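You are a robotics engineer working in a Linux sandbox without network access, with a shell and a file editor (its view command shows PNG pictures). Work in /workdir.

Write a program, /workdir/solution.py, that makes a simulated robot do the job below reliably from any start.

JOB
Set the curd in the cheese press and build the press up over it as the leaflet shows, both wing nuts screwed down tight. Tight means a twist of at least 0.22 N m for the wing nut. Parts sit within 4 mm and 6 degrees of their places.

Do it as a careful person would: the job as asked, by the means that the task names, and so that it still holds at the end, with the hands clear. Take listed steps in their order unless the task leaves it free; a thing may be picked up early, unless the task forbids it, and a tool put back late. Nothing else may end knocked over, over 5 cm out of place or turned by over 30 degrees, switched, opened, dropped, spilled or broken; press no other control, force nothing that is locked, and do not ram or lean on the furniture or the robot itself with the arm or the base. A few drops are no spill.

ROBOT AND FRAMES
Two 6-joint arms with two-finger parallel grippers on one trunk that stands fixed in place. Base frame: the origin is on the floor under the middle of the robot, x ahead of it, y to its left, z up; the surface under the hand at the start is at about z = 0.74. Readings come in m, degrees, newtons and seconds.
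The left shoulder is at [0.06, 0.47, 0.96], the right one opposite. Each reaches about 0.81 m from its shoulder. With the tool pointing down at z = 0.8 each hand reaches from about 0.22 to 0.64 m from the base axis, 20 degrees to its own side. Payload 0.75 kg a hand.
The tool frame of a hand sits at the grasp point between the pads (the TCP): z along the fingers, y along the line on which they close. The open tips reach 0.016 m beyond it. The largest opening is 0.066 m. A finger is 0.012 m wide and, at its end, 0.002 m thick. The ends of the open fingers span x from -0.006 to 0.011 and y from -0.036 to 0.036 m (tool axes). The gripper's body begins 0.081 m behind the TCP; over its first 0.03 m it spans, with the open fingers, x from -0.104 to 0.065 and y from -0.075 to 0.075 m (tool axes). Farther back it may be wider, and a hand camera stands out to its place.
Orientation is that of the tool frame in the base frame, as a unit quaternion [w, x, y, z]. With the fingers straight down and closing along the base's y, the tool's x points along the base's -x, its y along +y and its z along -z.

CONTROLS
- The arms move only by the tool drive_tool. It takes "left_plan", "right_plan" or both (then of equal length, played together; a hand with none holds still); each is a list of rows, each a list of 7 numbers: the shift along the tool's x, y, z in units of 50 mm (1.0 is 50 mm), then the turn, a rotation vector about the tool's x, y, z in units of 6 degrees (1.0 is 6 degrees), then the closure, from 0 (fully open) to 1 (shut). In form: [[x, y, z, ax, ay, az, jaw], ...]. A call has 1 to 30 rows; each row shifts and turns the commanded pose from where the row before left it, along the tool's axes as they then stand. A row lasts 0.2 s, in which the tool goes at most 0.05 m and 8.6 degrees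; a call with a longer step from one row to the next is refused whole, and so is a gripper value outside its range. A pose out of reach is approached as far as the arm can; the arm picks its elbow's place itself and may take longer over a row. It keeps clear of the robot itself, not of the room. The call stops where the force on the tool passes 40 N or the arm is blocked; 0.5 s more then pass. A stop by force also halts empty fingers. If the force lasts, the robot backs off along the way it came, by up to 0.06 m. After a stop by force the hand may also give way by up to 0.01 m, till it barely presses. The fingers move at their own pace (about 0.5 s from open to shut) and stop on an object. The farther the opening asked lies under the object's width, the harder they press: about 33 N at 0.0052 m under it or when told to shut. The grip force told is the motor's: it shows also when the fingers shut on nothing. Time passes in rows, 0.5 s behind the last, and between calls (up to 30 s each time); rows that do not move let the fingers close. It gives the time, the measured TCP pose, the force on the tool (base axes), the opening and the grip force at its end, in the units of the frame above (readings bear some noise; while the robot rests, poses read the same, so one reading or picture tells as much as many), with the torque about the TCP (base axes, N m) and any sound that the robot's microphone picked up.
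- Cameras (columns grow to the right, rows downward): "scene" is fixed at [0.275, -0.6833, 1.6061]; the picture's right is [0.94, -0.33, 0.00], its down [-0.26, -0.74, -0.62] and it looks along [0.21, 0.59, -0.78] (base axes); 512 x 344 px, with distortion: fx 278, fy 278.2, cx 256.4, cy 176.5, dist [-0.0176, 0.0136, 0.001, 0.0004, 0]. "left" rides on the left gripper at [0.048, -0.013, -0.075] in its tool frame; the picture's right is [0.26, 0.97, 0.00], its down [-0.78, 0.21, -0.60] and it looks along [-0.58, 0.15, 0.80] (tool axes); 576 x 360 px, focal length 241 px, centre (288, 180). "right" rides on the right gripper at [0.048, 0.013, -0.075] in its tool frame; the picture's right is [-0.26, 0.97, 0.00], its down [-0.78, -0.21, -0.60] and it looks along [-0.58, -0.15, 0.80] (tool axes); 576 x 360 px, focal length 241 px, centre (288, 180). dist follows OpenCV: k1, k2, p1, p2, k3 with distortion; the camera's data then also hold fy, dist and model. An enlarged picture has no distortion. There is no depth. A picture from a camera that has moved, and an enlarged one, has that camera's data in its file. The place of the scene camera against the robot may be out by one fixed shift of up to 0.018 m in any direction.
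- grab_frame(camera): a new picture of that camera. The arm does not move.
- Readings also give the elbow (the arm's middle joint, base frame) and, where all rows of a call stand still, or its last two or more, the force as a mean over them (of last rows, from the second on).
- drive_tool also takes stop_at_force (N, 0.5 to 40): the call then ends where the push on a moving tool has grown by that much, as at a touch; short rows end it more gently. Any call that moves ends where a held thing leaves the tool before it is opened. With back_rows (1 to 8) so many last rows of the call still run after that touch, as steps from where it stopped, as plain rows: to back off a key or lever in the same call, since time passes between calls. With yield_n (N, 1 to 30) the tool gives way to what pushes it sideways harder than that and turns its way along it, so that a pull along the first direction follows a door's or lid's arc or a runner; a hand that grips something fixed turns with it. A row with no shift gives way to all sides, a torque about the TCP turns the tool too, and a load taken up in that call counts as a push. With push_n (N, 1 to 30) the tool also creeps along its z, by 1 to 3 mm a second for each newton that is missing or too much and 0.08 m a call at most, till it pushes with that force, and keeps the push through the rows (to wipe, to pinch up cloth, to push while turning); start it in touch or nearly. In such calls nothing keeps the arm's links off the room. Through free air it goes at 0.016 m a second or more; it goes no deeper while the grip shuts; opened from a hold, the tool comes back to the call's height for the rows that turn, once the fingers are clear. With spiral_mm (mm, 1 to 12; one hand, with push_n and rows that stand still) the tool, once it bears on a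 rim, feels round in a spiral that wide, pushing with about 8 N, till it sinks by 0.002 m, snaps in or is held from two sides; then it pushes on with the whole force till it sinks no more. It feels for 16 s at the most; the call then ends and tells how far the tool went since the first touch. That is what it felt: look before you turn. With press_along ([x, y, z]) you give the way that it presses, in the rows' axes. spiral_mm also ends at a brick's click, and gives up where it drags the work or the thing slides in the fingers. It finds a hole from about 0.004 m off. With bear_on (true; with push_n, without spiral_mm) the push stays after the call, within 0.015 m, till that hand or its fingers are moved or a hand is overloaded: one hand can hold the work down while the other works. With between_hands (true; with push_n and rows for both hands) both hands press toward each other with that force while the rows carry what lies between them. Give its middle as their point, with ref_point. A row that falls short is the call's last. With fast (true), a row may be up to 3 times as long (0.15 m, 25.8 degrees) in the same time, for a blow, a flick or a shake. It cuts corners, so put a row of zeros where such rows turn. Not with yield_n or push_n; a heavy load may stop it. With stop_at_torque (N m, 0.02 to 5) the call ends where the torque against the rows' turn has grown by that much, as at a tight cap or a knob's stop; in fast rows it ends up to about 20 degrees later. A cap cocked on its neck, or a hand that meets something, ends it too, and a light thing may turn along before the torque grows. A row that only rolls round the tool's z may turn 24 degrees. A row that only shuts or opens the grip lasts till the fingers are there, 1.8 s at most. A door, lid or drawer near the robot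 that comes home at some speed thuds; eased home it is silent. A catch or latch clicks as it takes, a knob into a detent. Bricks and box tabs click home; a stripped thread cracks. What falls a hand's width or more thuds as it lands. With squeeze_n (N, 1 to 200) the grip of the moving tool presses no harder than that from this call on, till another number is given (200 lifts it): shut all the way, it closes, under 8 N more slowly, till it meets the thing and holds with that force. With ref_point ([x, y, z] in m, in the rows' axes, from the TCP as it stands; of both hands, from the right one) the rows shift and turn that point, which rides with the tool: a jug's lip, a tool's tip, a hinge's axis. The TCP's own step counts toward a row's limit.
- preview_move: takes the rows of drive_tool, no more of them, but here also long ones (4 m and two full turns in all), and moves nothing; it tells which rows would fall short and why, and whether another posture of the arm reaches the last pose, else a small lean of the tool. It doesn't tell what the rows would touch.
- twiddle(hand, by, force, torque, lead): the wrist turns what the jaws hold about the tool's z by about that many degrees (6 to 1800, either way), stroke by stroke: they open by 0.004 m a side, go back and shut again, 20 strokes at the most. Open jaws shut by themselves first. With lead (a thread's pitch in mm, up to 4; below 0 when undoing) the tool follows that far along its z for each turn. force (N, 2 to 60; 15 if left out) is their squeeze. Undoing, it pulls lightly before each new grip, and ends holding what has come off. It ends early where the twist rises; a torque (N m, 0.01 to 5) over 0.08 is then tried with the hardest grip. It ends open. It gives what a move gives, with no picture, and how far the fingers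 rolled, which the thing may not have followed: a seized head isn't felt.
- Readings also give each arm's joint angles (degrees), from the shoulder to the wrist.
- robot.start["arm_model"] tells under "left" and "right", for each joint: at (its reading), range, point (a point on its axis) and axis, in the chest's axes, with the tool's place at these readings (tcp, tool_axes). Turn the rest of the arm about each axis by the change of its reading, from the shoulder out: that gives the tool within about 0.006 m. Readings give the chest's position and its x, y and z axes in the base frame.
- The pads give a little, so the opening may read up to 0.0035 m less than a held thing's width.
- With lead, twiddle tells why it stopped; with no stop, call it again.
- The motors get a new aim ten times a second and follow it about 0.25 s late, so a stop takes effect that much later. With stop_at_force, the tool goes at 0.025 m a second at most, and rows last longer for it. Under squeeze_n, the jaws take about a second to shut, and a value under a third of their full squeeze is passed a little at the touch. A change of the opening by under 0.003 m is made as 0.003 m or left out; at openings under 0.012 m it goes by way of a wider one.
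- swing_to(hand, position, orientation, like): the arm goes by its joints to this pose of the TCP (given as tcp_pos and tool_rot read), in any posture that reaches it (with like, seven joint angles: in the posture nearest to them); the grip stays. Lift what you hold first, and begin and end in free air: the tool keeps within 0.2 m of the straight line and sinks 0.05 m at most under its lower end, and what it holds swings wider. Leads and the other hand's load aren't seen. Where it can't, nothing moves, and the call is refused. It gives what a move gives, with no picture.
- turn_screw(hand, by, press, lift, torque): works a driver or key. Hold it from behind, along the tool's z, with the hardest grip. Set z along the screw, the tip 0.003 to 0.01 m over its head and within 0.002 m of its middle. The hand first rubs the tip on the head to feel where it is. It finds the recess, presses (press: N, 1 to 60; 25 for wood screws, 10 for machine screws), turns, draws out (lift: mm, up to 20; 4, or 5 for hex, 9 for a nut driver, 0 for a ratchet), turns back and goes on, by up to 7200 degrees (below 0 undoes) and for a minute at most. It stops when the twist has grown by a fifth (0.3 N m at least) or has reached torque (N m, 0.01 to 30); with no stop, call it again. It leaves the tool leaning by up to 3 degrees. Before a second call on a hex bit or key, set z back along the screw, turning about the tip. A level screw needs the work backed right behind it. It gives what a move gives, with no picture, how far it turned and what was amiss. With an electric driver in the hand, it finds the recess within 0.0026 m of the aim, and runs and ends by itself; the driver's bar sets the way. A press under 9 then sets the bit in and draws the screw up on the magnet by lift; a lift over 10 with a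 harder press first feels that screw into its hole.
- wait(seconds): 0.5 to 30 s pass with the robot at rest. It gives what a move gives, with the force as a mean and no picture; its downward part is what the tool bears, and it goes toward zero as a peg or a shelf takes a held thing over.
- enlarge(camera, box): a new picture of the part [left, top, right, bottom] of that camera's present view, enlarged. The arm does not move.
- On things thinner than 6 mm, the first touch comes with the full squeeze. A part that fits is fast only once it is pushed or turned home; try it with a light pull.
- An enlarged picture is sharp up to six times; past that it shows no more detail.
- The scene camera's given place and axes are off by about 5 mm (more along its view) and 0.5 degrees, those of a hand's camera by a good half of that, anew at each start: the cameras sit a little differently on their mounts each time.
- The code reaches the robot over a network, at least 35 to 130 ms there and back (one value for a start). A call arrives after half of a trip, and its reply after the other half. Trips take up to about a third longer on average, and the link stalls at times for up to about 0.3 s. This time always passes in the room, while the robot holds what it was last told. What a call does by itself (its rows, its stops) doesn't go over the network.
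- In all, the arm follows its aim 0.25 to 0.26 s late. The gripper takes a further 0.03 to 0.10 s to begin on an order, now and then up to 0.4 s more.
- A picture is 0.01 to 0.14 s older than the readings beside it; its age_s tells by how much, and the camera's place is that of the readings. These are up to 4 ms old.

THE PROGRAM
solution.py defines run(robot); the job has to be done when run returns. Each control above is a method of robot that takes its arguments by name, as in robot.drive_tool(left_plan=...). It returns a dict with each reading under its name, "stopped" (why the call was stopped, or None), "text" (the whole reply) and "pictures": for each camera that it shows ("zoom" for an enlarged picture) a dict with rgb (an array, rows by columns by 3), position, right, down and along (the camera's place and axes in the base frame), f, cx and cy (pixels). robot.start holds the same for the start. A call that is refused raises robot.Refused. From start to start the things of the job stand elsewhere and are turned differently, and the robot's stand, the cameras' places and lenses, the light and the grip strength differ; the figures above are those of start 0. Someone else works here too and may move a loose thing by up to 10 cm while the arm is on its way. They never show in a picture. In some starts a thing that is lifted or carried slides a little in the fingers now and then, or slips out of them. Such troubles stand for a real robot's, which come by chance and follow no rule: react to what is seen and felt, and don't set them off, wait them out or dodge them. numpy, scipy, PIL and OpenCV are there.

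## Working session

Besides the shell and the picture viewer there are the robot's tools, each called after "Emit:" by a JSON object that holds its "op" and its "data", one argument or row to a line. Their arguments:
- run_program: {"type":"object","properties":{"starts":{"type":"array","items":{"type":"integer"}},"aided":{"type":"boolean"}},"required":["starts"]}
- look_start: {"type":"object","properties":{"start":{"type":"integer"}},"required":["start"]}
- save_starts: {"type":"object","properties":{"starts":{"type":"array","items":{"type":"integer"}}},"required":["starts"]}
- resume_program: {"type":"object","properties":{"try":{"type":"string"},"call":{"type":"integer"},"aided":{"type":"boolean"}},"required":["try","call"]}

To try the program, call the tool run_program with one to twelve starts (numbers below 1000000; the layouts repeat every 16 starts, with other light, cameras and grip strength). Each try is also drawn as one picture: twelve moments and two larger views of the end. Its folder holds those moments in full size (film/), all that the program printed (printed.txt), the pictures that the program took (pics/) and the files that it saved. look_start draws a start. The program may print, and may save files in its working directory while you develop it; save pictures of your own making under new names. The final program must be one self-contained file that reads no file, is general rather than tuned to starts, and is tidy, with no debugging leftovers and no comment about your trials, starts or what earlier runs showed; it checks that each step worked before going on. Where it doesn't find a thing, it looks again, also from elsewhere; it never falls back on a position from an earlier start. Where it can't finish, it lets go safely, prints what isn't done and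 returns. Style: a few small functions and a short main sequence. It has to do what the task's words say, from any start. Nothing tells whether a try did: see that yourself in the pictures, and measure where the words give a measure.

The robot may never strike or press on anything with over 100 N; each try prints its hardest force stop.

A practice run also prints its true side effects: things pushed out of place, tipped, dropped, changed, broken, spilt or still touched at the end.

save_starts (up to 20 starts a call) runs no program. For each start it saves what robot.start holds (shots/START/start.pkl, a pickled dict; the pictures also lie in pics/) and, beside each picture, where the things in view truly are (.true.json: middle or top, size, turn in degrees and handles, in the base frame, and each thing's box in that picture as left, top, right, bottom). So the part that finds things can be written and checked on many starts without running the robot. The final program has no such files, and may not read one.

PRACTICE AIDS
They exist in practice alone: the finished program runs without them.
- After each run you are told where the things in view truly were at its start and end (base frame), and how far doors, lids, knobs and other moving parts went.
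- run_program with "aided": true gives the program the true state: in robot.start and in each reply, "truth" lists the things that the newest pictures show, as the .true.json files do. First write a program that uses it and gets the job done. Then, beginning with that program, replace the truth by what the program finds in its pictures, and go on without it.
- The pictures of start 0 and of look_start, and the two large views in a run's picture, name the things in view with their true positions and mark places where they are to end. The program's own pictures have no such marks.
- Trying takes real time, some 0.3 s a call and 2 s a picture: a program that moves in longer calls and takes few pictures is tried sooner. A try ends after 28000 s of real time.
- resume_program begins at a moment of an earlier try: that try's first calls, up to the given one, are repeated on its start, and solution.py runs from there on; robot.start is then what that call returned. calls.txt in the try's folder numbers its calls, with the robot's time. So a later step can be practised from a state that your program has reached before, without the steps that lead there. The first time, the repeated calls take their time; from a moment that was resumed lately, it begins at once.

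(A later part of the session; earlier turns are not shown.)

```bash
cd /workdir && ls && wc -l src/*.py tools/*.py
```

```text
pics
runs
shots
solution.py
src
src_old24
src_old26
start0
tools
   178 src/a_geom.py
   147 src/b_view.py
   101 src/c_parts.py
    79 src/c_scan.py
    38 src/d_kin.py
   127 src/e_arm.py
    50 src/f_cal.py
   177 src/g_plan.py
   190 src/h_move.py
   158 src/h_survey.py
   153 src/i_fit.py
    75 src/j_nuts.py
    77 src/z_main.py
    13 tools/aid.py
     6 tools/build.py
   123 tools/dbg.py
    37 tools/dev.py
    15 tools/e1.py
    14 tools/e2.py
    22 tools/e3.py
    29 tools/e4.py
    10 tools/e5.py
     7 tools/ed.py
    21 tools/fake.py
    26 tools/g1.py
    13 tools/g10.py
    15 tools/g11.py
    20 tools/g12.py
    25 tools/g2.py
    22 tools/g3.py
    41 tools/g4.py
    27 tools/g5.py
    39 tools/g6.py
     8 tools/g7.py
    37 tools/g8.py
    27 tools/g9.py
    30 tools/gfit.py
    22 tools/lay.py
    65 tools/lib0.py
    15 tools/mont.py
     8 tools/s1.py
    21 tools/s2.py
    13 tools/s3.py
    16 tools/s4.py
    12 tools/s5.py
    15 tools/s6.py
    10 tools/s7.py
    16 tools/s8.py
    11 tools/t1.py
    16 tools/t10.py
     6 tools/t11.py
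    13 tools/t12.py
     2 tools/t13.py
    10 tools/t14.py
    14 tools/t15.py
    10 tools/t2.py
    29 tools/t3.py
    15 tools/t4.py
    20 tools/t5.py
    20 tools/t6.py
    28 tools/t7.py
    18 tools/t8.py
    37 tools/t9.py
    30 tools/x1.py
    10 tools/x10.py
    51 tools/x2.py
    52 tools/x3.py
    24 tools/x4.py
    15 tools/x5.py
    14 tools/x6.py
    67 tools/x7.py
    26 tools/x8.py
    16 tools/x9.py
  2944 total
```

```bash
cd /workdir && cat src/a_geom.py src/b_view.py src/c_parts.py
```

```text
import collections
import copy
import functools
import itertools
import math

import cv2
import numpy as np
from scipy import ndimage, optimize, spatial
from scipy.sparse import csgraph
from scipy.spatial.transform import Rotation

MM = 0.001
TABLE = 0.74
X, Y, Z = np.eye(3)
CHANCE = np.random.default_rng(0)


class Trouble(Exception):
    """A step did not work."""


# ---------------------------------------------------------------- poses (4 x 4 matrices)

def shift(x=0.0, y=0.0, z=0.0):
    pose = np.eye(4)
    pose[:3, 3] = x, y, z
    return pose


def turn(axis, degrees):
    pose = np.eye(4)
    pose[:3, :3] = cv2.Rodrigues(np.asarray(axis, float) * math.radians(degrees))[0]
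    return pose


def place_of(pose):
    return pose[:3, 3]


def apply(pose, points):
    return np.asarray(points) @ pose[:3, :3].T + pose[:3, 3]


def inverse(pose):
    result = np.eye(4)
    result[:3, :3] = pose[:3, :3].T
    result[:3, 3] = -pose[:3, :3].T @ pose[:3, 3]
    return result


def nudged(pose, step):
    """The pose shifted by step[:3] (m) and turned about its own origin by step[3:] (degrees), in base axes."""
    result = turn(step[3:], 1) @ pose
    result[:3, 3] = pose[:3, 3] + step[:3]
    return result


def step_between(start, end):
    """The step that nudges start to end."""
    spin = Rotation.from_matrix(end[:3, :3] @ start[:3, :3].T).as_rotvec(degrees=True)
    return np.concatenate([end[:3, 3] - start[:3, 3], spin])


def heading(pose):
    return math.degrees(math.atan2(pose[1, 0], pose[0, 0]))


def tilt(pose):
    """The angle between the pose's z axis and the upright."""
    return math.degrees(math.acos(np.clip(pose[2, 2], -1, 1)))


def best(scored, count=1):
    """The first few of the tuples, ordered by the score that each begins with."""
    return sorted(scored, key=lambda entry: -entry[0])[:count]


def length(vector):
    return np.linalg.norm(vector, axis=-1)


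def unit(vector):
    return vector / (length(vector)[..., None] + 1e-12)


# ---------------------------------------------------------------- solids, given in mm

class Tube:
    """An upright cylinder, with a bore or without."""

    def __init__(self, radius, bottom, top, bore=0.0, at=(0, 0), rims=(0, 1)):
        self.radius, self.bore, self.heights = radius * MM, bore * MM, np.array([bottom, top]) * MM
        self.at, self.rims = np.array([*at, 0]) * MM, rims
        self.corners = self.at + np.c_[[[-self.radius] * 2, [self.radius] * 2], self.heights]

    def edges(self, eye, spacing):
        """Points on the rims and on the outline seen from the eye, and the edge's direction at each."""
        for radius in filter(None, (self.radius, self.bore)):
            angles = np.linspace(0, 2 * np.pi, int(np.clip(6.3 * radius / spacing, 16, 72)), endpoint=False)
            outward = np.c_[np.cos(angles), np.sin(angles), 0 * angles]
            for rim in self.rims:
                yield self.at + radius * outward + self.heights[rim] * Z, outward[:, [1, 0, 2]] * [-1, 1, 0]
        x, y, _ = eye - self.at
        if math.hypot(x, y) > 1.05 * self.radius:
            for side in (-1, 1):
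                angle = math.atan2(y, x) + side * math.acos(self.radius / math.hypot(x, y))
                foot = self.at + self.radius * np.array([math.cos(angle), math.sin(angle), 0])
                yield segment(foot + self.heights[0] * Z, foot + self.heights[1] * Z, spacing)

    def hides(self, points, eye, margin):
        """Which points' lines of sight pass through the tube, grown by the margin."""
        start, ray = points - self.at, eye - points + 1e-9
        cuts = (self.heights + [-margin, margin] - start[:, 2:]) / ray[:, 2:]
        enter, leave = np.maximum(cuts.min(1), 0), np.minimum(cuts.max(1), 1)
        a, b, c = (ray[:, :2] ** 2).sum(1), (start * ray)[:, :2].sum(1), (start[:, :2] ** 2).sum(1)
        nearest, *ends = (a * t * t + 2 * b * t + c for t in (np.clip(-b / a, enter, leave), enter, leave))
        in_wall = np.maximum(*ends) > (self.bore - margin) ** 2 if self.bore else True
        return (enter < leave) & (nearest < (self.radius + margin) ** 2) & in_wall

    def distance(self, points):
        out = length(points[..., :2] - self.at[:2])
        across = np.maximum(out - self.radius, self.bore - out if self.bore else -1)
        along = np.maximum(self.heights[0] - points[..., 2], points[..., 2] - self.heights[1])
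        return np.where((across > 0) & (along > 0), np.hypot(across, along), np.maximum(across, along))


class Block:
    """A convex solid between two polygons of as many corners."""

    def __init__(self, first, second):
        first, second = np.array(first) * MM, np.array(second) * MM
        self.corners = np.r_[first, second]
        self.lines = [*zip(first, np.roll(first, 1, 0)), *zip(second, np.roll(second, 1, 0)), *zip(first, second)]
        self.faces = np.unique(spatial.ConvexHull(self.corners).equations.round(6), axis=0)

    def edges(self, eye, spacing):
        return (segment(a, b, spacing) for a, b in self.lines)

    def hides(self, points, eye, margin):
        outside = points @ self.faces[:, :3].T + self.faces[:, 3] - margin
        rate = (eye - points) @ self.faces[:, :3].T + 1e-12
        enter, leave = np.where(rate < 0, -outside / rate, 0).max(1), np.where(rate > 0, -outside / rate, 1).min(1)
        return np.maximum(enter, 0) < np.minimum(leave, 1)

    def distance(self, points):
        return (points @ self.faces[:, :3].T + self.faces[:, 3]).max(-1)


def box(xs, ys, zs):
    ring = [(xs[0], ys[0]), (xs[1], ys[0]), (xs[1], ys[1]), (xs[0], ys[1])]
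    return Block(*([(x, y, z) for x, y in ring] for z in zs))


def bounds(solids):
    corners = np.concatenate([solid.corners for solid in solids])
    return corners.min(0), corners.max(0)


def segment(a, b, spacing):
    count = min(int(length(b - a) / spacing + 0.5), 24)
    return a + (b - a) * (np.arange(count)[:, None] + 0.5) / max(count, 1), np.tile(unit(b - a), (count, 1))


def hidden(solids, pose, points, eye, margin):
    points, eye = apply(inverse(pose), points), apply(inverse(pose), eye)
    return np.any([solid.hides(points, eye, margin) for solid in solids], axis=0)


def screened(things, points, eyes, margin):
    """Which points are hidden by the things, from one eye or from one for each point."""
    covered, rays = np.zeros(len(points), bool), unit(points - eyes)
    for thing in things:
        low, high = bounds(thing.solids)
        near = length(np.cross(apply(thing.pose, (low + high) / 2) - points, rays)) < length(high - low) / 2 + margin
        if near.any():
            covered[near] |= hidden(thing.solids, thing.pose, points[near], np.broadcast_to(eyes, points.shape)[near], margin)
    return covered


# ---------------------------------------------------------------- fitting solids to pictures

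class View:
    """A picture, the pose of its camera, and the things that may stand in front of what is looked for."""

    def __init__(self, picture, camera, screens=()):
        self.camera, self.screens = camera, list(screens)
        self.focal, self.centre = picture["f"], np.array([picture["cx"], picture["cy"]]) - 0.5
        self.colours = cv2.GaussianBlur(picture["rgb"].astype(np.float32), (0, 0), 0.7)
        self.size = np.array(self.colours.shape[1::-1])
        gx, gy = (cv2.Sobel(self.colours, -1, *order, scale=1 / 8) for order in ((1, 0), (0, 1)))
        xx, xy, yy = ((a * b).sum(2) for a, b in ((gx, gx), (gx, gy), (gy, gy)))
        faint = (1.5 + 0.03 * cv2.blur(self.colours.sum(2) / 3, (5, 5))) ** 2
        self.grain = np.dstack([xx - yy, 2 * xy]) / (xx + yy + faint)[..., None]

    @property
    def eye(self):
        return place_of(self.camera)

    def of(self, thing):
        """The same view, with this thing no longer a screen."""
        view = copy.copy(self)
        view.screens = [screen for screen in self.screens if screen is not thing]
        return view

    def project(self, points):
        local = apply(inverse(self.camera), points)
        return self.centre + self.focal * local[..., :2] / np.maximum(local[..., 2:], 1e-3)

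    def ray(self, pixels):
        flat = (np.asarray(pixels, float) - self.centre) / self.focal
        return unit(np.concatenate([flat, np.ones_like(flat[..., :1])], -1) @ self.camera[:3, :3].T)

    def shows(self, points, border=2):
        pixels = self.project(points)
        seen = ((pixels >= border) & (pixels < self.size - border)).all(-1)
        seen[seen] = ~screened(self.screens, points[seen], self.eye, 2 * MM)
        return seen

    def outline(self, solids, pose, spacing=4):
        """The solids' visible edge points, their pixels and the edges' normals in the picture."""
        eye = apply(inverse(pose), self.eye)
        edges = [edge for solid in solids for edge in solid.edges(eye, spacing * length(eye) / self.focal)]
        points, ways = (np.concatenate(part) for part in zip(*edges))
        points, ways = apply(pose, points), ways @ pose[:3, :3].T
        seen = self.shows(points)
        seen[seen] = ~hidden(solids, pose, points[seen], self.eye, -0.1 * MM)
        points, ways, pixels = points[seen], ways[seen], self.project(points[seen])
        return points, pixels, unit(self.project(points + 1e-4 * ways) - pixels)[:, ::-1] * [1, -1]

    def find_edges(self, pixels, normals, reach):
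        """How far along its normal the likeliest edge lies from each pixel, and how clear it is (0 to 1)."""
        steps = np.arange(-reach - 1, reach + 1.1, 0.5)
        line = pixels[:, None] + steps[:, None] * normals[:, None]
        profile = sum(sample(self.colours, line + side * normals[:, None, ::-1] * [1, -1]) for side in (-1, 0, 1)) / 3
        slope = length(profile[:, 2:] - profile[:, :-2])
        clear = slope / (slope + 2.5 + 0.04 * profile[:, 1:-1].mean(2))
        before, here, after = slope[:, :-2], slope[:, 1:-1], slope[:, 2:]
        merit = clear[:, 1:-1] ** 2 * np.exp(-(steps[2:-2] / reach) ** 2) * ((here >= before) & (here > after))
        best = np.arange(len(pixels)), merit.argmax(1)
        finer = 0.25 * (before - after)[best] / np.minimum((before - 2 * here + after)[best], -1e-6)
        return steps[2:-2][best[1]] + np.clip(finer, -0.25, 0.25), clear[:, 1:-1][best] * (merit[best] > 0)

    def slopes(self, points, normals, pivot):
        """Pixels moved along the normals for each part of a step about the pivot."""
        local = apply(inverse(self.camera), points)
        push = np.c_[normals, -(normals * local[:, :2]).sum(1) / local[:, 2]] * self.focal / local[:, 2:]
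        push = push @ self.camera[:3, :3].T
        return np.c_[push, np.radians(np.cross(points - pivot, push))]

    def agreement(self, pixels, normals, blur=0.0):
        """How well the picture's edges run as the given ones do: near 0 by chance, 1 at best."""
        grain = cv2.GaussianBlur(self.grain, (0, 0), blur) if blur else self.grain
        x, y = normals[..., 0], normals[..., 1]
        return (sample(grain, pixels) * np.stack([x * x - y * y, 2 * x * y], -1)).sum(-1)


def enlarged(robot, name, camera, focal, frame, points):
    """The named camera's view, enlarged round the points."""
    local = apply(inverse(camera), points)
    pixels = frame / 2 + focal * local[:, :2] / np.maximum(local[:, 2:], 0.02)
    low, high = np.clip([pixels.min(0), pixels.max(0)], 0, frame)
    size = frame * np.clip(((high - low) / frame).max(), 1 / 6, 0.95)
    corner = np.clip((low + high - size) / 2, 0, frame - size)
    return View(robot.enlarge(camera=name, box=[int(v) for v in (*corner, *corner + size)])["pictures"]["zoom"], camera)


def sample(image, pixels):
    """The image's values at an array of pixels, which need not be whole."""
    flat = np.asarray(pixels, np.float32).reshape(-1, 2)
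    padded = np.resize(flat, (len(flat) // 1024 + 1, 1024, 2))
    values = cv2.remap(image, padded, None, cv2.INTER_LINEAR, borderMode=cv2.BORDER_REPLICATE)
    return values.reshape(-1, *image.shape[2:])[:len(flat)].reshape(*np.shape(pixels)[:-1], *image.shape[2:])


def spread_of(across, up, lean, spin):
    """A spread of poses (its columns are independent, likely steps), from millimetres and degrees."""
    return np.diag([across * MM, across * MM, up * MM, lean, lean, spin])


def refine(solids, pose, views, spread, prior=None, reaches=(6, 4, 3, 2, 2, 1.5)):
    """The pose that lays the solids' edges on those of the views, within about the spread of the prior.
    Also gives what the views alone know about it (an inverse covariance)."""
    prior, stiffness = pose if prior is None else prior, np.linalg.inv(spread @ spread.T)
    knowledge = np.zeros((6, 6))
    for reach in reaches:
        rows = []
        for view in views:
            points, pixels, normals = view.outline(solids, pose)
            if len(points):
                noise = math.hypot(0.4, 0.15 * MM * view.focal / length(place_of(pose) - view.eye))
                rows.append(np.c_[view.slopes(points, normals, place_of(pose)),
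                                  *view.find_edges(pixels, normals, reach), np.full(len(points), 3 * noise)])
        if not rows:
            break
        slopes, (gaps, clear, noise) = np.concatenate(rows)[:, :6], np.concatenate(rows)[:, 6:].T
        step, pull = np.zeros(6), stiffness @ step_between(pose, prior)
        for _ in range(4):
            weights = clear ** 2 / (1 + ((gaps - slopes @ step) / (0.4 * reach)) ** 2) ** 2 / noise ** 2
            knowledge = slopes.T * weights @ slopes
            step = np.linalg.solve(knowledge + stiffness, slopes.T * weights @ gaps + pull)
        pose = nudged(pose, step)
    return pose, knowledge


def match(solids, pose, views):
    """How well the solids at this pose agree with the views (0 to 1)."""
    scores = np.concatenate([view.agreement(*view.outline(solids, pose)[1:]) for view in views])
    return scores.sum() / (len(scores) + 12)


def slide(solids, pose, view, radius, count=1):
    """The poses, at the same distance and up to radius pixels off, at which the solids best suit the view."""
    _, pixels, normals = view.outline(solids, pose)
    keep = np.linspace(0, len(pixels) - 1, min(len(pixels), 250)).astype(int)
    stride = max(1.0, radius / 24)
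    grid = np.arange(-radius, radius + 0.1, stride)
    offsets = np.stack(np.meshgrid(grid, grid), -1)
    scores = view.agreement(pixels[keep] + offsets[:, :, None], normals[keep], 0.7 * stride).sum(-1) / (len(keep) + 3)
    peaks = np.argwhere(scores == ndimage.maximum_filter(scores, 5))
    peaks = peaks[np.argsort(-scores[tuple(peaks.T)])[:count]]
    ray = place_of(pose) - view.eye
    middle = pixels.mean(0) if len(pixels) else view.centre
    swings = [np.degrees(np.cross(view.ray(middle), view.ray(middle + offsets[tuple(peak)]))) for peak in peaks]
    return [(scores[tuple(peak)], shift(*np.cross(np.radians(swing), ray)) @ pose) for peak, swing in zip(peaks, swings)]


# ---------------------------------------------------------------- the parts and the hand (mm; a part's origin is at its foot)

ROD_X, ROD_TOP, PLATE_TOP = 95.7, 233.5, 25
PLATE = [box((-130, 130), (-85, 85), (3, PLATE_TOP)),
         *(Tube(7, PLATE_TOP, PLATE_TOP + 7, at=(x, 0), rims=(1,)) for x in (-ROD_X, ROD_X)),
         *(Tube(4, PLATE_TOP, PLATE_TOP + 6.5, at=at) for at in itertools.product((-53.4, 53.4), repeat=2))]
RODS = [[Tube(3.75, PLATE_TOP + 7, ROD_TOP - 23.5, at=(x, 0), rims=(1,)), Tube(4, ROD_TOP - 23.5, ROD_TOP - 1, at=(x, 0), rims=(1,)),
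         Tube(3.2, ROD_TOP - 1, ROD_TOP, at=(x, 0), rims=(1,))] for x in (-ROD_X, ROD_X)]
BASE = PLATE + RODS[0] + RODS[1]
WING = [(7.6, 1.4), (13.1, 3.1), (20.5, 11.8), (20.4, 19.3), (14.1, 20.3), (7.6, 11)]
SHAPES = {
    "base": BASE,
    "board": [box((-110, 110), (-50, 50), (0, 8)), *(Tube(3.5, 8, 22, at=(x, 20), rims=(1,)) for x in (-80, -30)),
              *(box((x - 8, x + 8), (17, 33), (8, 16)) for x in (20, 75))],
    "leaflet": [Block(*([(x, -96, 0), (x, 96, 0), (x, 0, 265)] for x in (-210, 210)))],
    "dish": [Tube(70, 0, 24, 66.3), Tube(52, 3, 8, 49.5, rims=(1,)), Tube(67, 0.5, 4, rims=())],
    "hoop": [Tube(49, 0, 75, 45.2), Tube(45, 1, 47, rims=(1,))],
    "follower": [Tube(44.5, 0, 12), Tube(10, 12, 30), Tube(8, 30, 32, rims=(1,))],
    "block": [Tube(21.6, 0, 45, 10.3)],
    "bar": [box((-118, 118), (-17, 17), (0, 18)), *(Tube(4.8, 18, 18.05, at=(x, 0), rims=(1,)) for x in (-ROD_X, ROD_X))],
    "spring": [Tube(8.8, 2, 38, 5.5)],
    "washer": [Tube(13, 0, 3, 4.3)],
    "nut": [Tube(8.3, 0, 11, 4.2), *(Block(*([(x, side * y, z) for y, z in WING] for x in (-1.5, 1.5))) for side in (-1, 1))]}
PALM = [box((-25, 25), (-75, 75), (-100, -81)), box((-104, -30), (-23, 23), (-138, -95)), box((30, 68), (-28, 28), (-95, -65)),
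        Tube(42, -200, -100)]


class Thing:
    """A part, or something that is only in the way."""

    def __init__(self, kind, pose, solids=None):
        self.kind, self.pose, self.solids = kind, pose, solids or SHAPES[kind]
        self.fitted = self.lost = False


def lost(thing, how="is not where it was"):
    thing.lost = True
    return Trouble(f"the {thing.kind} {how}")


@functools.cache
def edge_points(kind):
    return np.concatenate([points for solid in SHAPES[kind] for points, _ in solid.edges(X, 3 * MM)])


@functools.cache
def outer_points(kind):
    """Points on a part's edges, about a centimetre apart."""
    return edge_points(kind)[np.unique((edge_points(kind) / (10 * MM)).round(), axis=0, return_index=True)[1]]


def points_on(thing):
    points = outer_points(thing.kind)
    return apply(thing.pose, points[np.linspace(0, len(points) - 1, min(len(points), 30)).astype(int)])


def corners_of(thing, margin=0.0):
    low, high = bounds(thing.solids)
    return apply(thing.pose, list(itertools.product(*zip(low - margin, high + margin))))


def without(things, thing):
    return [other for other in things if other is not thing]


def fingers(opening):
    """The fingers' tapered ends, in the tool frame."""
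    tip = [(-1.3, 0, 16), (8.7, 0, 16), (8.7, 1.5, 16), (-1.3, 1.5, 16)]
    root = [(-21.5, 5.4, -45), (20.5, 6.3, -45), (21.1, 27.9, -45), (-21.5, 27.9, -45)]
    return [Block(*([(x, side * (opening / MM / 2 + y), z) for x, y, z in ring] for ring in (tip, root))) for side in (-1, 1)]


def knuckles(opening):
    """The fingers' thick rear parts."""
    return [box((-25, 32), sorted(side * (opening / MM / 2 + y) for y in (6, 27)), (-70, -44)) for side in (-1, 1)]


def camera_mount(side):
    """The hand camera's pose in the tool frame as it is built, before it is measured."""
    sign = 1 if side == "left" else -1
    return shift(0.0484, -0.0129 * sign, -0.074) @ turn(Z, 90 - 14.84 * sign) @ turn(X, -36.64)


@functools.cache
def hand_balls(side):
    """Balls that fill the shut hand: middle in the tool frame, radius, and their share of the opening along y."""
    body = [(50, -13 if side == "left" else 13, -79, 20), (-6, 0, -125, 40), (0, 0, -165, 40), (-45, 0, -122, 25),
            *((x, y, z, 15) for x in (-70, -91) for y in (-10, 10) for z in (-109, -127)),
            *((x, y, -95, 15) for x in (-13, 13) for y in range(-63, 64, 18))]
    finger = [(x, 16, z, 12.5) for x in (-14, 3, 21) for z in (-52, -69)]
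    for back in (0.8, 6, 12, 20, 30, 42, 55):
        radius = 0.75 + 0.17 * back
        edges = -1.3 - 0.33 * back + 0.7 * radius, 8.7 + 0.2 * back - 0.7 * radius
        finger += [(x, 0.1 * back + radius, 16 - back, radius) for x in edges]
    return np.array([(*np.array(ball) * MM, 0) for ball in body]
                    + [(*np.array(ball) * [1, sign, 1, 1] * MM, sign / 2) for ball in finger for sign in (-1, 1)])


FRAME, FOCAL = np.array([576, 360]), 241.3
```

```bash
cd /workdir && cat src/c_scan.py src/d_kin.py src/e_arm.py src/f_cal.py
```

```text
# ---------------------------------------------------------------- searching the table

class Mosaic:
    """The edges that some views show, laid on level planes over the table."""

    def __init__(self, views, area, pitch):
        self.views, self.pitch, self.layers, self.low = views, pitch, {}, np.min(area, 0)[:2]
        self.size = (np.ptp(area, axis=0)[:2] / pitch).astype(int)
        self.fields = [self.levelled(view) for view in views]

    def levelled(self, view):
        """The view's edges as they would run on a level plane, and where its screens leave the table in sight."""
        pixels = np.stack(np.meshgrid(*map(np.arange, view.size)), -1)
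        grain = view.grain @ [1, 1j]
        normals = np.stack([np.sqrt(grain).real, np.sqrt(grain).imag], -1)
        normals = np.dstack([normals, -(normals * (pixels - view.centre)).sum(-1) / view.focal]) @ view.camera[:2, :3].T
        grain = abs(grain) * (unit(normals) @ [1, 1j]) ** 2
        rays = view.ray(pixels[3::6, 3::6])
        spots = view.eye + rays * (TABLE + 0.03 - view.eye[2]) / np.minimum(rays[..., 2:], -0.1)
        seen = cv2.resize(view.shows(spots, 0).astype(np.float32), view.size)
        blur = 0.6 * self.pitch * view.focal / np.median(length(spots - view.eye))
        return cv2.GaussianBlur((np.dstack([grain.real, grain.imag, 1 + 0 * seen]) * seen[..., None]).astype(np.float32), (0, 0), blur)

    def layer(self, level):
        """The edges on the plane that lies so many pitches above the table: row after row, twice over."""
        if level not in self.layers:
            plane = np.c_[np.eye(4, 2) * self.pitch, [*self.low, TABLE + level * self.pitch, 1]]
            total = np.zeros((*self.size[::-1], 3), np.float32)
            for view, field in zip(self.views, self.fields):
                lens = np.c_[np.eye(3, 2) * view.focal, [*view.centre, 1]]
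                total += cv2.warpPerspective(field, lens @ inverse(view.camera)[:3] @ plane, self.size,
                                             flags=cv2.WARP_INVERSE_MAP + cv2.INTER_LINEAR)
            self.layers[level] = np.tile((total[..., :2] / (total[..., 2:] + 0.3)).reshape(-1, 2).T, 2).copy()
        return self.layers[level]

    def scores(self, solids, stance):
        """How well the solids' level edges, as seen from above, suit each spot of the table."""
        eye, (low, high) = apply(inverse(stance), 9 * Z), bounds(solids)
        edges = [edge for solid in solids for edge in solid.edges(eye, max(2 * MM, length(high - low) / 25))]
        points, ways = (np.concatenate(part) for part in zip(*edges))
        points, ways = apply(stance, points), ways @ stance[:3, :3].T
        weights = sum(1.0 - hidden(solids, stance, points, Z + 0.4 * side, -0.1 * MM) for side in (X, -X, Y, -Y))
        keep = (weights > 1) & (abs(ways[:, 2]) < 0.7)
        cells, grains = (points[keep] / self.pitch).round().astype(int), -weights[keep] * (unit(ways[keep, :2]) @ [1, 1j]) ** 2
        lengthwise = (grains * np.conj(grains.sum() + 1e-3)).real > 0
        return np.sqrt(math.prod(self.agreement(cells[group], grains[group]) for group in (lengthwise, ~lengthwise) if group.any()))

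    def agreement(self, cells, grains):
        total = np.zeros(self.size.prod(), np.float32)
        for (x, y, level), grain in zip(cells, grains / abs(grains).sum()):
            start = (y * self.size[0] + x) % len(total)
            for edges, share in zip(self.layer(level), (grain.real, grain.imag)):
                cv2.scaleAdd(edges[start:start + len(total)], share, total, total)
        return np.maximum(total, 0).reshape(self.size[::-1])

    def candidates(self, solids, stances, count):
        """The likeliest poses of the solids on the table, each in one of the stances."""
        top, choice = np.zeros(self.size[::-1], np.float32), np.zeros(self.size[::-1], int)
        for index, stance in enumerate(stances):
            scores = self.scores(solids, stance)
            choice[scores > top], top = index, np.maximum(scores, top)
        peaks = np.argwhere((top == ndimage.maximum_filter(top, 7)) & (top > 0))
        return best([(top[y, x], shift(*self.low + self.pitch * np.array([x, y]), TABLE) @ stances[choice[y, x]]) for y, x in peaks], count)


def lying(kind, yaw, pitch=0, roll=0):
    """A part's pose on its side, with its middle over the origin."""
    pose = turn(Z, yaw) @ turn(Y, 90 - pitch) @ turn(Z, roll) @ shift(*-np.mean(bounds(SHAPES[kind]), axis=0))
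    return shift(0, 0, -apply(pose, edge_points(kind))[:, 2].min()) @ pose


def stances(kind):
    """The ways in which a thing may rest."""
    yaws = {"base": range(0, 180, 3), "leaflet": range(0, 180, 3), "board": range(0, 360, 3), "bar": range(0, 180, 2),
            "nut": range(0, 180, 15)}.get(kind, [0])
    leans = {"block": [(0, 0)], "spring": [(0, 0), (25, 0)], "nut": [(0, -20), (0, 0), (0, 20)]}.get(kind, [])
    return [turn(Z, yaw) for yaw in yaws] + [lying(kind, yaw, *lean) for yaw in range(0, 360, 12) for lean in leans]


# ---------------------------------------------------------------- the arms' kinematics (joint angles in degrees)

SHOULDERS = {"left": np.array([0.06, 0.47, 0.96]), "right": np.array([0.06, -0.47, 0.96])}
UPPER_ARM, FOREARM, HAND = 0.3058, 0.3, 0.1997
JOINTS = [(Z, 0), (Y, UPPER_ARM), (Y, FOREARM), (Z, 0), (Y, 0), (Z, HAND)]


def turns(axis, degrees):
    """Rotation matrices about one axis for an array of angles."""
    across, angles = np.cross(np.eye(3), axis), np.radians(degrees)[..., None, None]
    return np.eye(3) + np.sin(angles) * across + (1 - np.cos(angles)) * across @ across


def links(shoulder, angles):
    """The pose at the end of each link, for one set of angles or an array of them. The last is the tool's."""
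    pose, poses = np.tile(shift(*shoulder), (*np.shape(angles)[:-1], 1, 1)), []
    for (axis, reach), angle in zip(JOINTS, np.moveaxis(angles, -1, 0)):
        pose = pose.copy()
        pose[..., :3, :3] = pose[..., :3, :3] @ turns(axis, angle)
        pose[..., :3, 3] += reach * pose[..., :3, 2]
        poses.append(pose)
    return poses


def angles_for(shoulder, poses):
    """The joint angles that give tool poses, elbow up. Out of reach, the arm is stretched toward them."""
    wrist = poses[..., :3, 3] - HAND * poses[..., :3, 2] - shoulder
    span = np.clip(length(wrist), 0.05, UPPER_ARM + FOREARM)
    waist = np.degrees(np.arctan2(wrist[..., 1], wrist[..., 0]))
    elbow = np.arccos(np.clip((span ** 2 - UPPER_ARM ** 2 - FOREARM ** 2) / (2 * UPPER_ARM * FOREARM), -1, 1))
    lean = (np.arctan2(length(wrist[..., :2]), wrist[..., 2])
            - np.arctan2(FOREARM * np.sin(elbow), UPPER_ARM + FOREARM * np.cos(elbow)))
    rest = np.swapaxes(turns(Z, waist) @ turns(Y, np.degrees(lean + elbow)), -1, -2) @ poses[..., :3, :3]
    roll, spin = np.arctan2(rest[..., 1, 2], rest[..., 0, 2]), np.arctan2(rest[..., 2, 1], -rest[..., 2, 0])
    pitch = np.arccos(np.clip(rest[..., 2, 2], -1, 1))
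    return np.stack([waist, *np.degrees([lean, elbow, roll, pitch, spin])], -1)


# ---------------------------------------------------------------- an arm

# What sets the true hand apart from its readings: offsets of the six joints (degrees), a shift of the shoulder,
# and a step of the camera on its mount.
FLAW_SPREAD = np.r_[1.5, 1.5, 1.5, 3, 3, 3, 3 * MM, 3 * MM, 1 * MM, [5 * MM] * 3, [0.25] * 3]


def play(angles):
    """How far each joint trails its aim, through friction."""
    return np.array([0.3, 0.45 + 0.4 * abs(math.sin(math.radians(angles[1]))), 0.38, 0.08, 0.15, 0.15])


def in_steps(shoulder, corners, stride):
    """Joint angles along straight lines between the corners, so close that the tool goes a stride (m) at most."""
    path = []
    for start, end in zip(corners, corners[1:]):
        poses = links(shoulder, np.linspace(start, end, 9))[-1]
        spins = Rotation.from_matrix(poses[1:, :3, :3] @ np.swapaxes(poses[:-1, :3, :3], 1, 2)).magnitude()
        count = 8 * max(length(np.diff(poses[:, :3, 3], axis=0)).max() / stride, np.degrees(spins).max() / min(300 * stride + 2, 7 + 30 * stride))
        path.extend(np.linspace(start, end, int(count) + 2)[1:])


class Arm:
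    """One arm with its gripper and camera. Poses and angles are true ones, unless they are called readings."""

    def __init__(self, robot, side):
        self.robot, self.side, self.flaws, self.sightings = robot, side, 0 * FLAW_SPREAD, []
        self.closure, self.load, self.sag, self.floor = 0.0, None, np.zeros(6), TABLE
        self.rest = shift(*SHOULDERS[side]) @ turn(Z, -75 * np.sign(SHOULDERS[side][1])) @ shift(0.21, 0, 0.14) @ turn(Y, 180)
        self.read(robot.start)
        self.aim = self.readings

    def read(self, reply):
        pose = shift(*reply[self.side + "_tcp_pos"])
        pose[:3, :3] = Rotation.from_quat(np.roll(reply[self.side + "_tool_rot"], -1)).as_matrix()
        self.readings, self.opening = angles_for(SHOULDERS[self.side], pose), reply[self.side + "_opening"]
        self.force, self.torque = (np.array(reply[self.side + name]) for name in ("_force", "_torque"))
        self.reply = reply
        if self.load:
            self.load[0].pose = self.pose @ self.load[1]

    @property
    def shoulder(self):
        return SHOULDERS[self.side] + self.flaws[6:9]

    @property
    def angles(self):
        return self.readings + self.flaws[:6]

    @property
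    def pose(self):
        return links(self.shoulder, self.angles)[-1]

    def body(self):
        poses = links(self.shoulder, self.angles)
        return [Thing("hand", poses[5], PALM + fingers(self.opening) + knuckles(self.opening)),
                *(Thing("limb", pose, [Tube(45, -300, 0)]) for pose in poses[1:3])]

    def camera(self, readings, flaws):
        tool = links(SHOULDERS[self.side] + flaws[6:9], readings + flaws[:6])[-1]
        return tool @ nudged(camera_mount(self.side), flaws[9:])

    def send(self, orders, **options):
        """Plays rows, each given as joint readings to aim at and a closure. Tells whether nothing stopped the arm."""
        for first in range(0, len(orders), 30):
            rows = []
            for aim, self.closure in orders[first:first + 30]:
                before, after = links(self.shoulder, np.array([self.aim, aim]))[-1]
                step = step_between(np.eye(4), inverse(before) @ after).round(7)
                rows.append([float(value) for value in (*step[:3] / 0.05, *step[3:] / 6, self.closure)])
                self.aim = aim
            self.read(self.robot.drive_tool(**{self.side + "_plan": rows}, **options))
            if self.reply["stopped"]:
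                self.aim = self.readings
                if self.load and "left the tool" in self.reply["stopped"]:
                    thing, self.load = self.load[0], None
                    raise lost(thing, "slipped out of the fingers")
                return False
        return True

    def drive(self, corners, stride, learn=0.6, **options):
        """Goes through the corners (joint angles), each joint's aim leading it by its play.
        Of what it misses them by, it takes a share for the arm's sag; in touch with things that share is to be 0."""
        corners = np.array(corners) - self.flaws[:6]
        corners[:, 2] = np.maximum(corners[:, 2], 11)
        aims, reached, ways = [self.aim], self.readings, np.zeros(6)
        for wanted in in_steps(self.shoulder, [self.readings, *corners], stride):
            moves = abs(wanted - reached) > 0.06
            ways, reached = np.where(moves, np.sign(wanted - reached), ways), np.where(moves, wanted, reached)
            aims.append(reached + ways * play(reached) - self.sag)
        aims = [aim for pair in zip(aims, aims[1:]) for aim in in_steps(self.shoulder, pair, 0.048)]
        done = self.send([(aim, self.closure) for aim in aims], **options)
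        if done:
            self.sag = np.clip(self.sag + learn * (self.readings - reached), -3, 3)
        return done

    def glide(self, poses, stride=0.01, **options):
        """Goes in straight lines from where the tool is through the poses."""
        path = []
        for start, end in zip([self.pose, *poses], poses):
            step = step_between(start, end)
            count = int(max(length(step[:3]) / stride, length(step[3:]) / 4)) + 1
            path += [nudged(start, step * part / count) for part in range(1, count + 1)]
        corners = angles_for(self.shoulder, np.array(path))
        if abs(np.diff(corners, axis=0, prepend=[self.angles])).max() > 40 or corners[:, 2].min() < 3:
            raise Trouble(f"the {self.side} arm cannot go straight there")
        return self.drive(corners, 0.02, **options)

    def settle(self, pose, within=1.2 * MM):
        """Brings the tool to the pose in free air, most exactly in the level."""
        for learn in (0.5, 0.4, 0.3, 0.25, 0.2, 0.2):
            self.glide([pose], 0.006, learn=learn)
            if length(step_between(self.pose, pose) * [1, 1, 0.3, 0.4 * MM, 0.4 * MM, 0.4 * MM]) < within:
                break

    def grip(self, opening, **options):
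        self.closure = 1 - min(opening / 0.066, 1)
        self.read(self.robot.drive_tool(**{self.side + "_plan": [[0] * 6 + [self.closure]] * 2}, **options))

    def view(self, points):
        """A picture, enlarged round the points."""
        view = enlarged(self.robot, self.side, self.camera(self.readings, self.flaws), FOCAL, FRAME, points)
        view.screens = [Thing("hand", self.pose, fingers(self.opening) + knuckles(self.opening))]
        return view


# ---------------------------------------------------------------- measuring the arms' flaws

def sight_base(view, guess, doubt):
    """The base's pose in one view, if the guess is up to doubt (degrees) off; also its knowledge and match."""
    starts = [start for spin, rise in itertools.product(np.linspace(-doubt, doubt, 5), (-3, 0, 3))
              for start in slide(PLATE, shift(0, 0, rise * doubt * MM) @ guess @ turn(Z, spin), view, view.focal * doubt / 40, 2)]
    spread, fits = spread_of(5 * doubt, 5 * doubt, doubt, doubt), []
    for _, pose in best(starts, 4):
        pose, _ = refine(PLATE, pose, [view], spread, guess, (8, 6, 4, 3, 2))
        pose, knowledge = refine(BASE, pose, [view], spread, guess, (8, 6, 5, 4, 3, 2, 2))
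        fits.append((match(BASE, pose, [view]), pose, knowledge))
    return best(fits)[0]


def sight_fingers(view, tool, opening):
    """The tool's pose as the fingers show it in one view; also its knowledge and match."""
    solids, view.screens = fingers(opening), [Thing("hand", tool, knuckles(opening))]
    ray = unit(place_of(tool) - view.eye)
    starts = [slide(solids, shift(*ray * depth) @ tool, view, view.focal / 9)[0] for depth in np.arange(-12, 13, 2) * MM]
    fits = [refine(solids, pose, [view], spread_of(5, 5, 0.4, 0.4), tool) for _, pose in best(starts, 3)]
    return best([(match(solids, pose, [view]), pose, knowledge) for pose, knowledge in fits])[0]


def note_sighting(arm, view, pose, knowledge, of_base):
    doubt = np.linalg.inv(knowledge + np.eye(6)) + spread_of(0.3, 0.3, 0.1, 0.1) ** 2
    arm.sightings.append((of_base, arm.readings, view.camera, pose, np.linalg.cholesky(np.linalg.inv(doubt)).T))


def calibrate(arms, base):
    """Finds the arms' flaws and the base's pose that explain all sightings best. Gives the pose."""
    def unpack(values):
        return (values[3:].reshape(len(arms), -1) * FLAW_SPREAD,
                shift(*place_of(base)[:2] + 0.1 * values[:2], TABLE) @ turn(Z, heading(base) + 30 * values[2]))

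    def misfits(values):
        flaws, pose = unpack(values)
        for arm, own in zip(arms, flaws):
            cameras = arm.camera(np.array([sighting[1] for sighting in arm.sightings]).reshape(-1, 6), own)
            for (of_base, _, believed, seen, weight), camera in zip(arm.sightings, cameras):
                relative = inverse(camera) @ pose if of_base else inverse(nudged(camera_mount(arm.side), own[9:]))
                yield weight @ step_between(seen, believed @ relative)

    fit = optimize.least_squares(lambda values: np.concatenate([values, *misfits(values)]),
                                 np.zeros(3 + len(arms) * len(FLAW_SPREAD)), loss="soft_l1", ftol=1e-4)
    flaws, pose = unpack(fit.x)
    for arm, own in zip(arms, flaws):
        arm.flaws = own
    return pose
```

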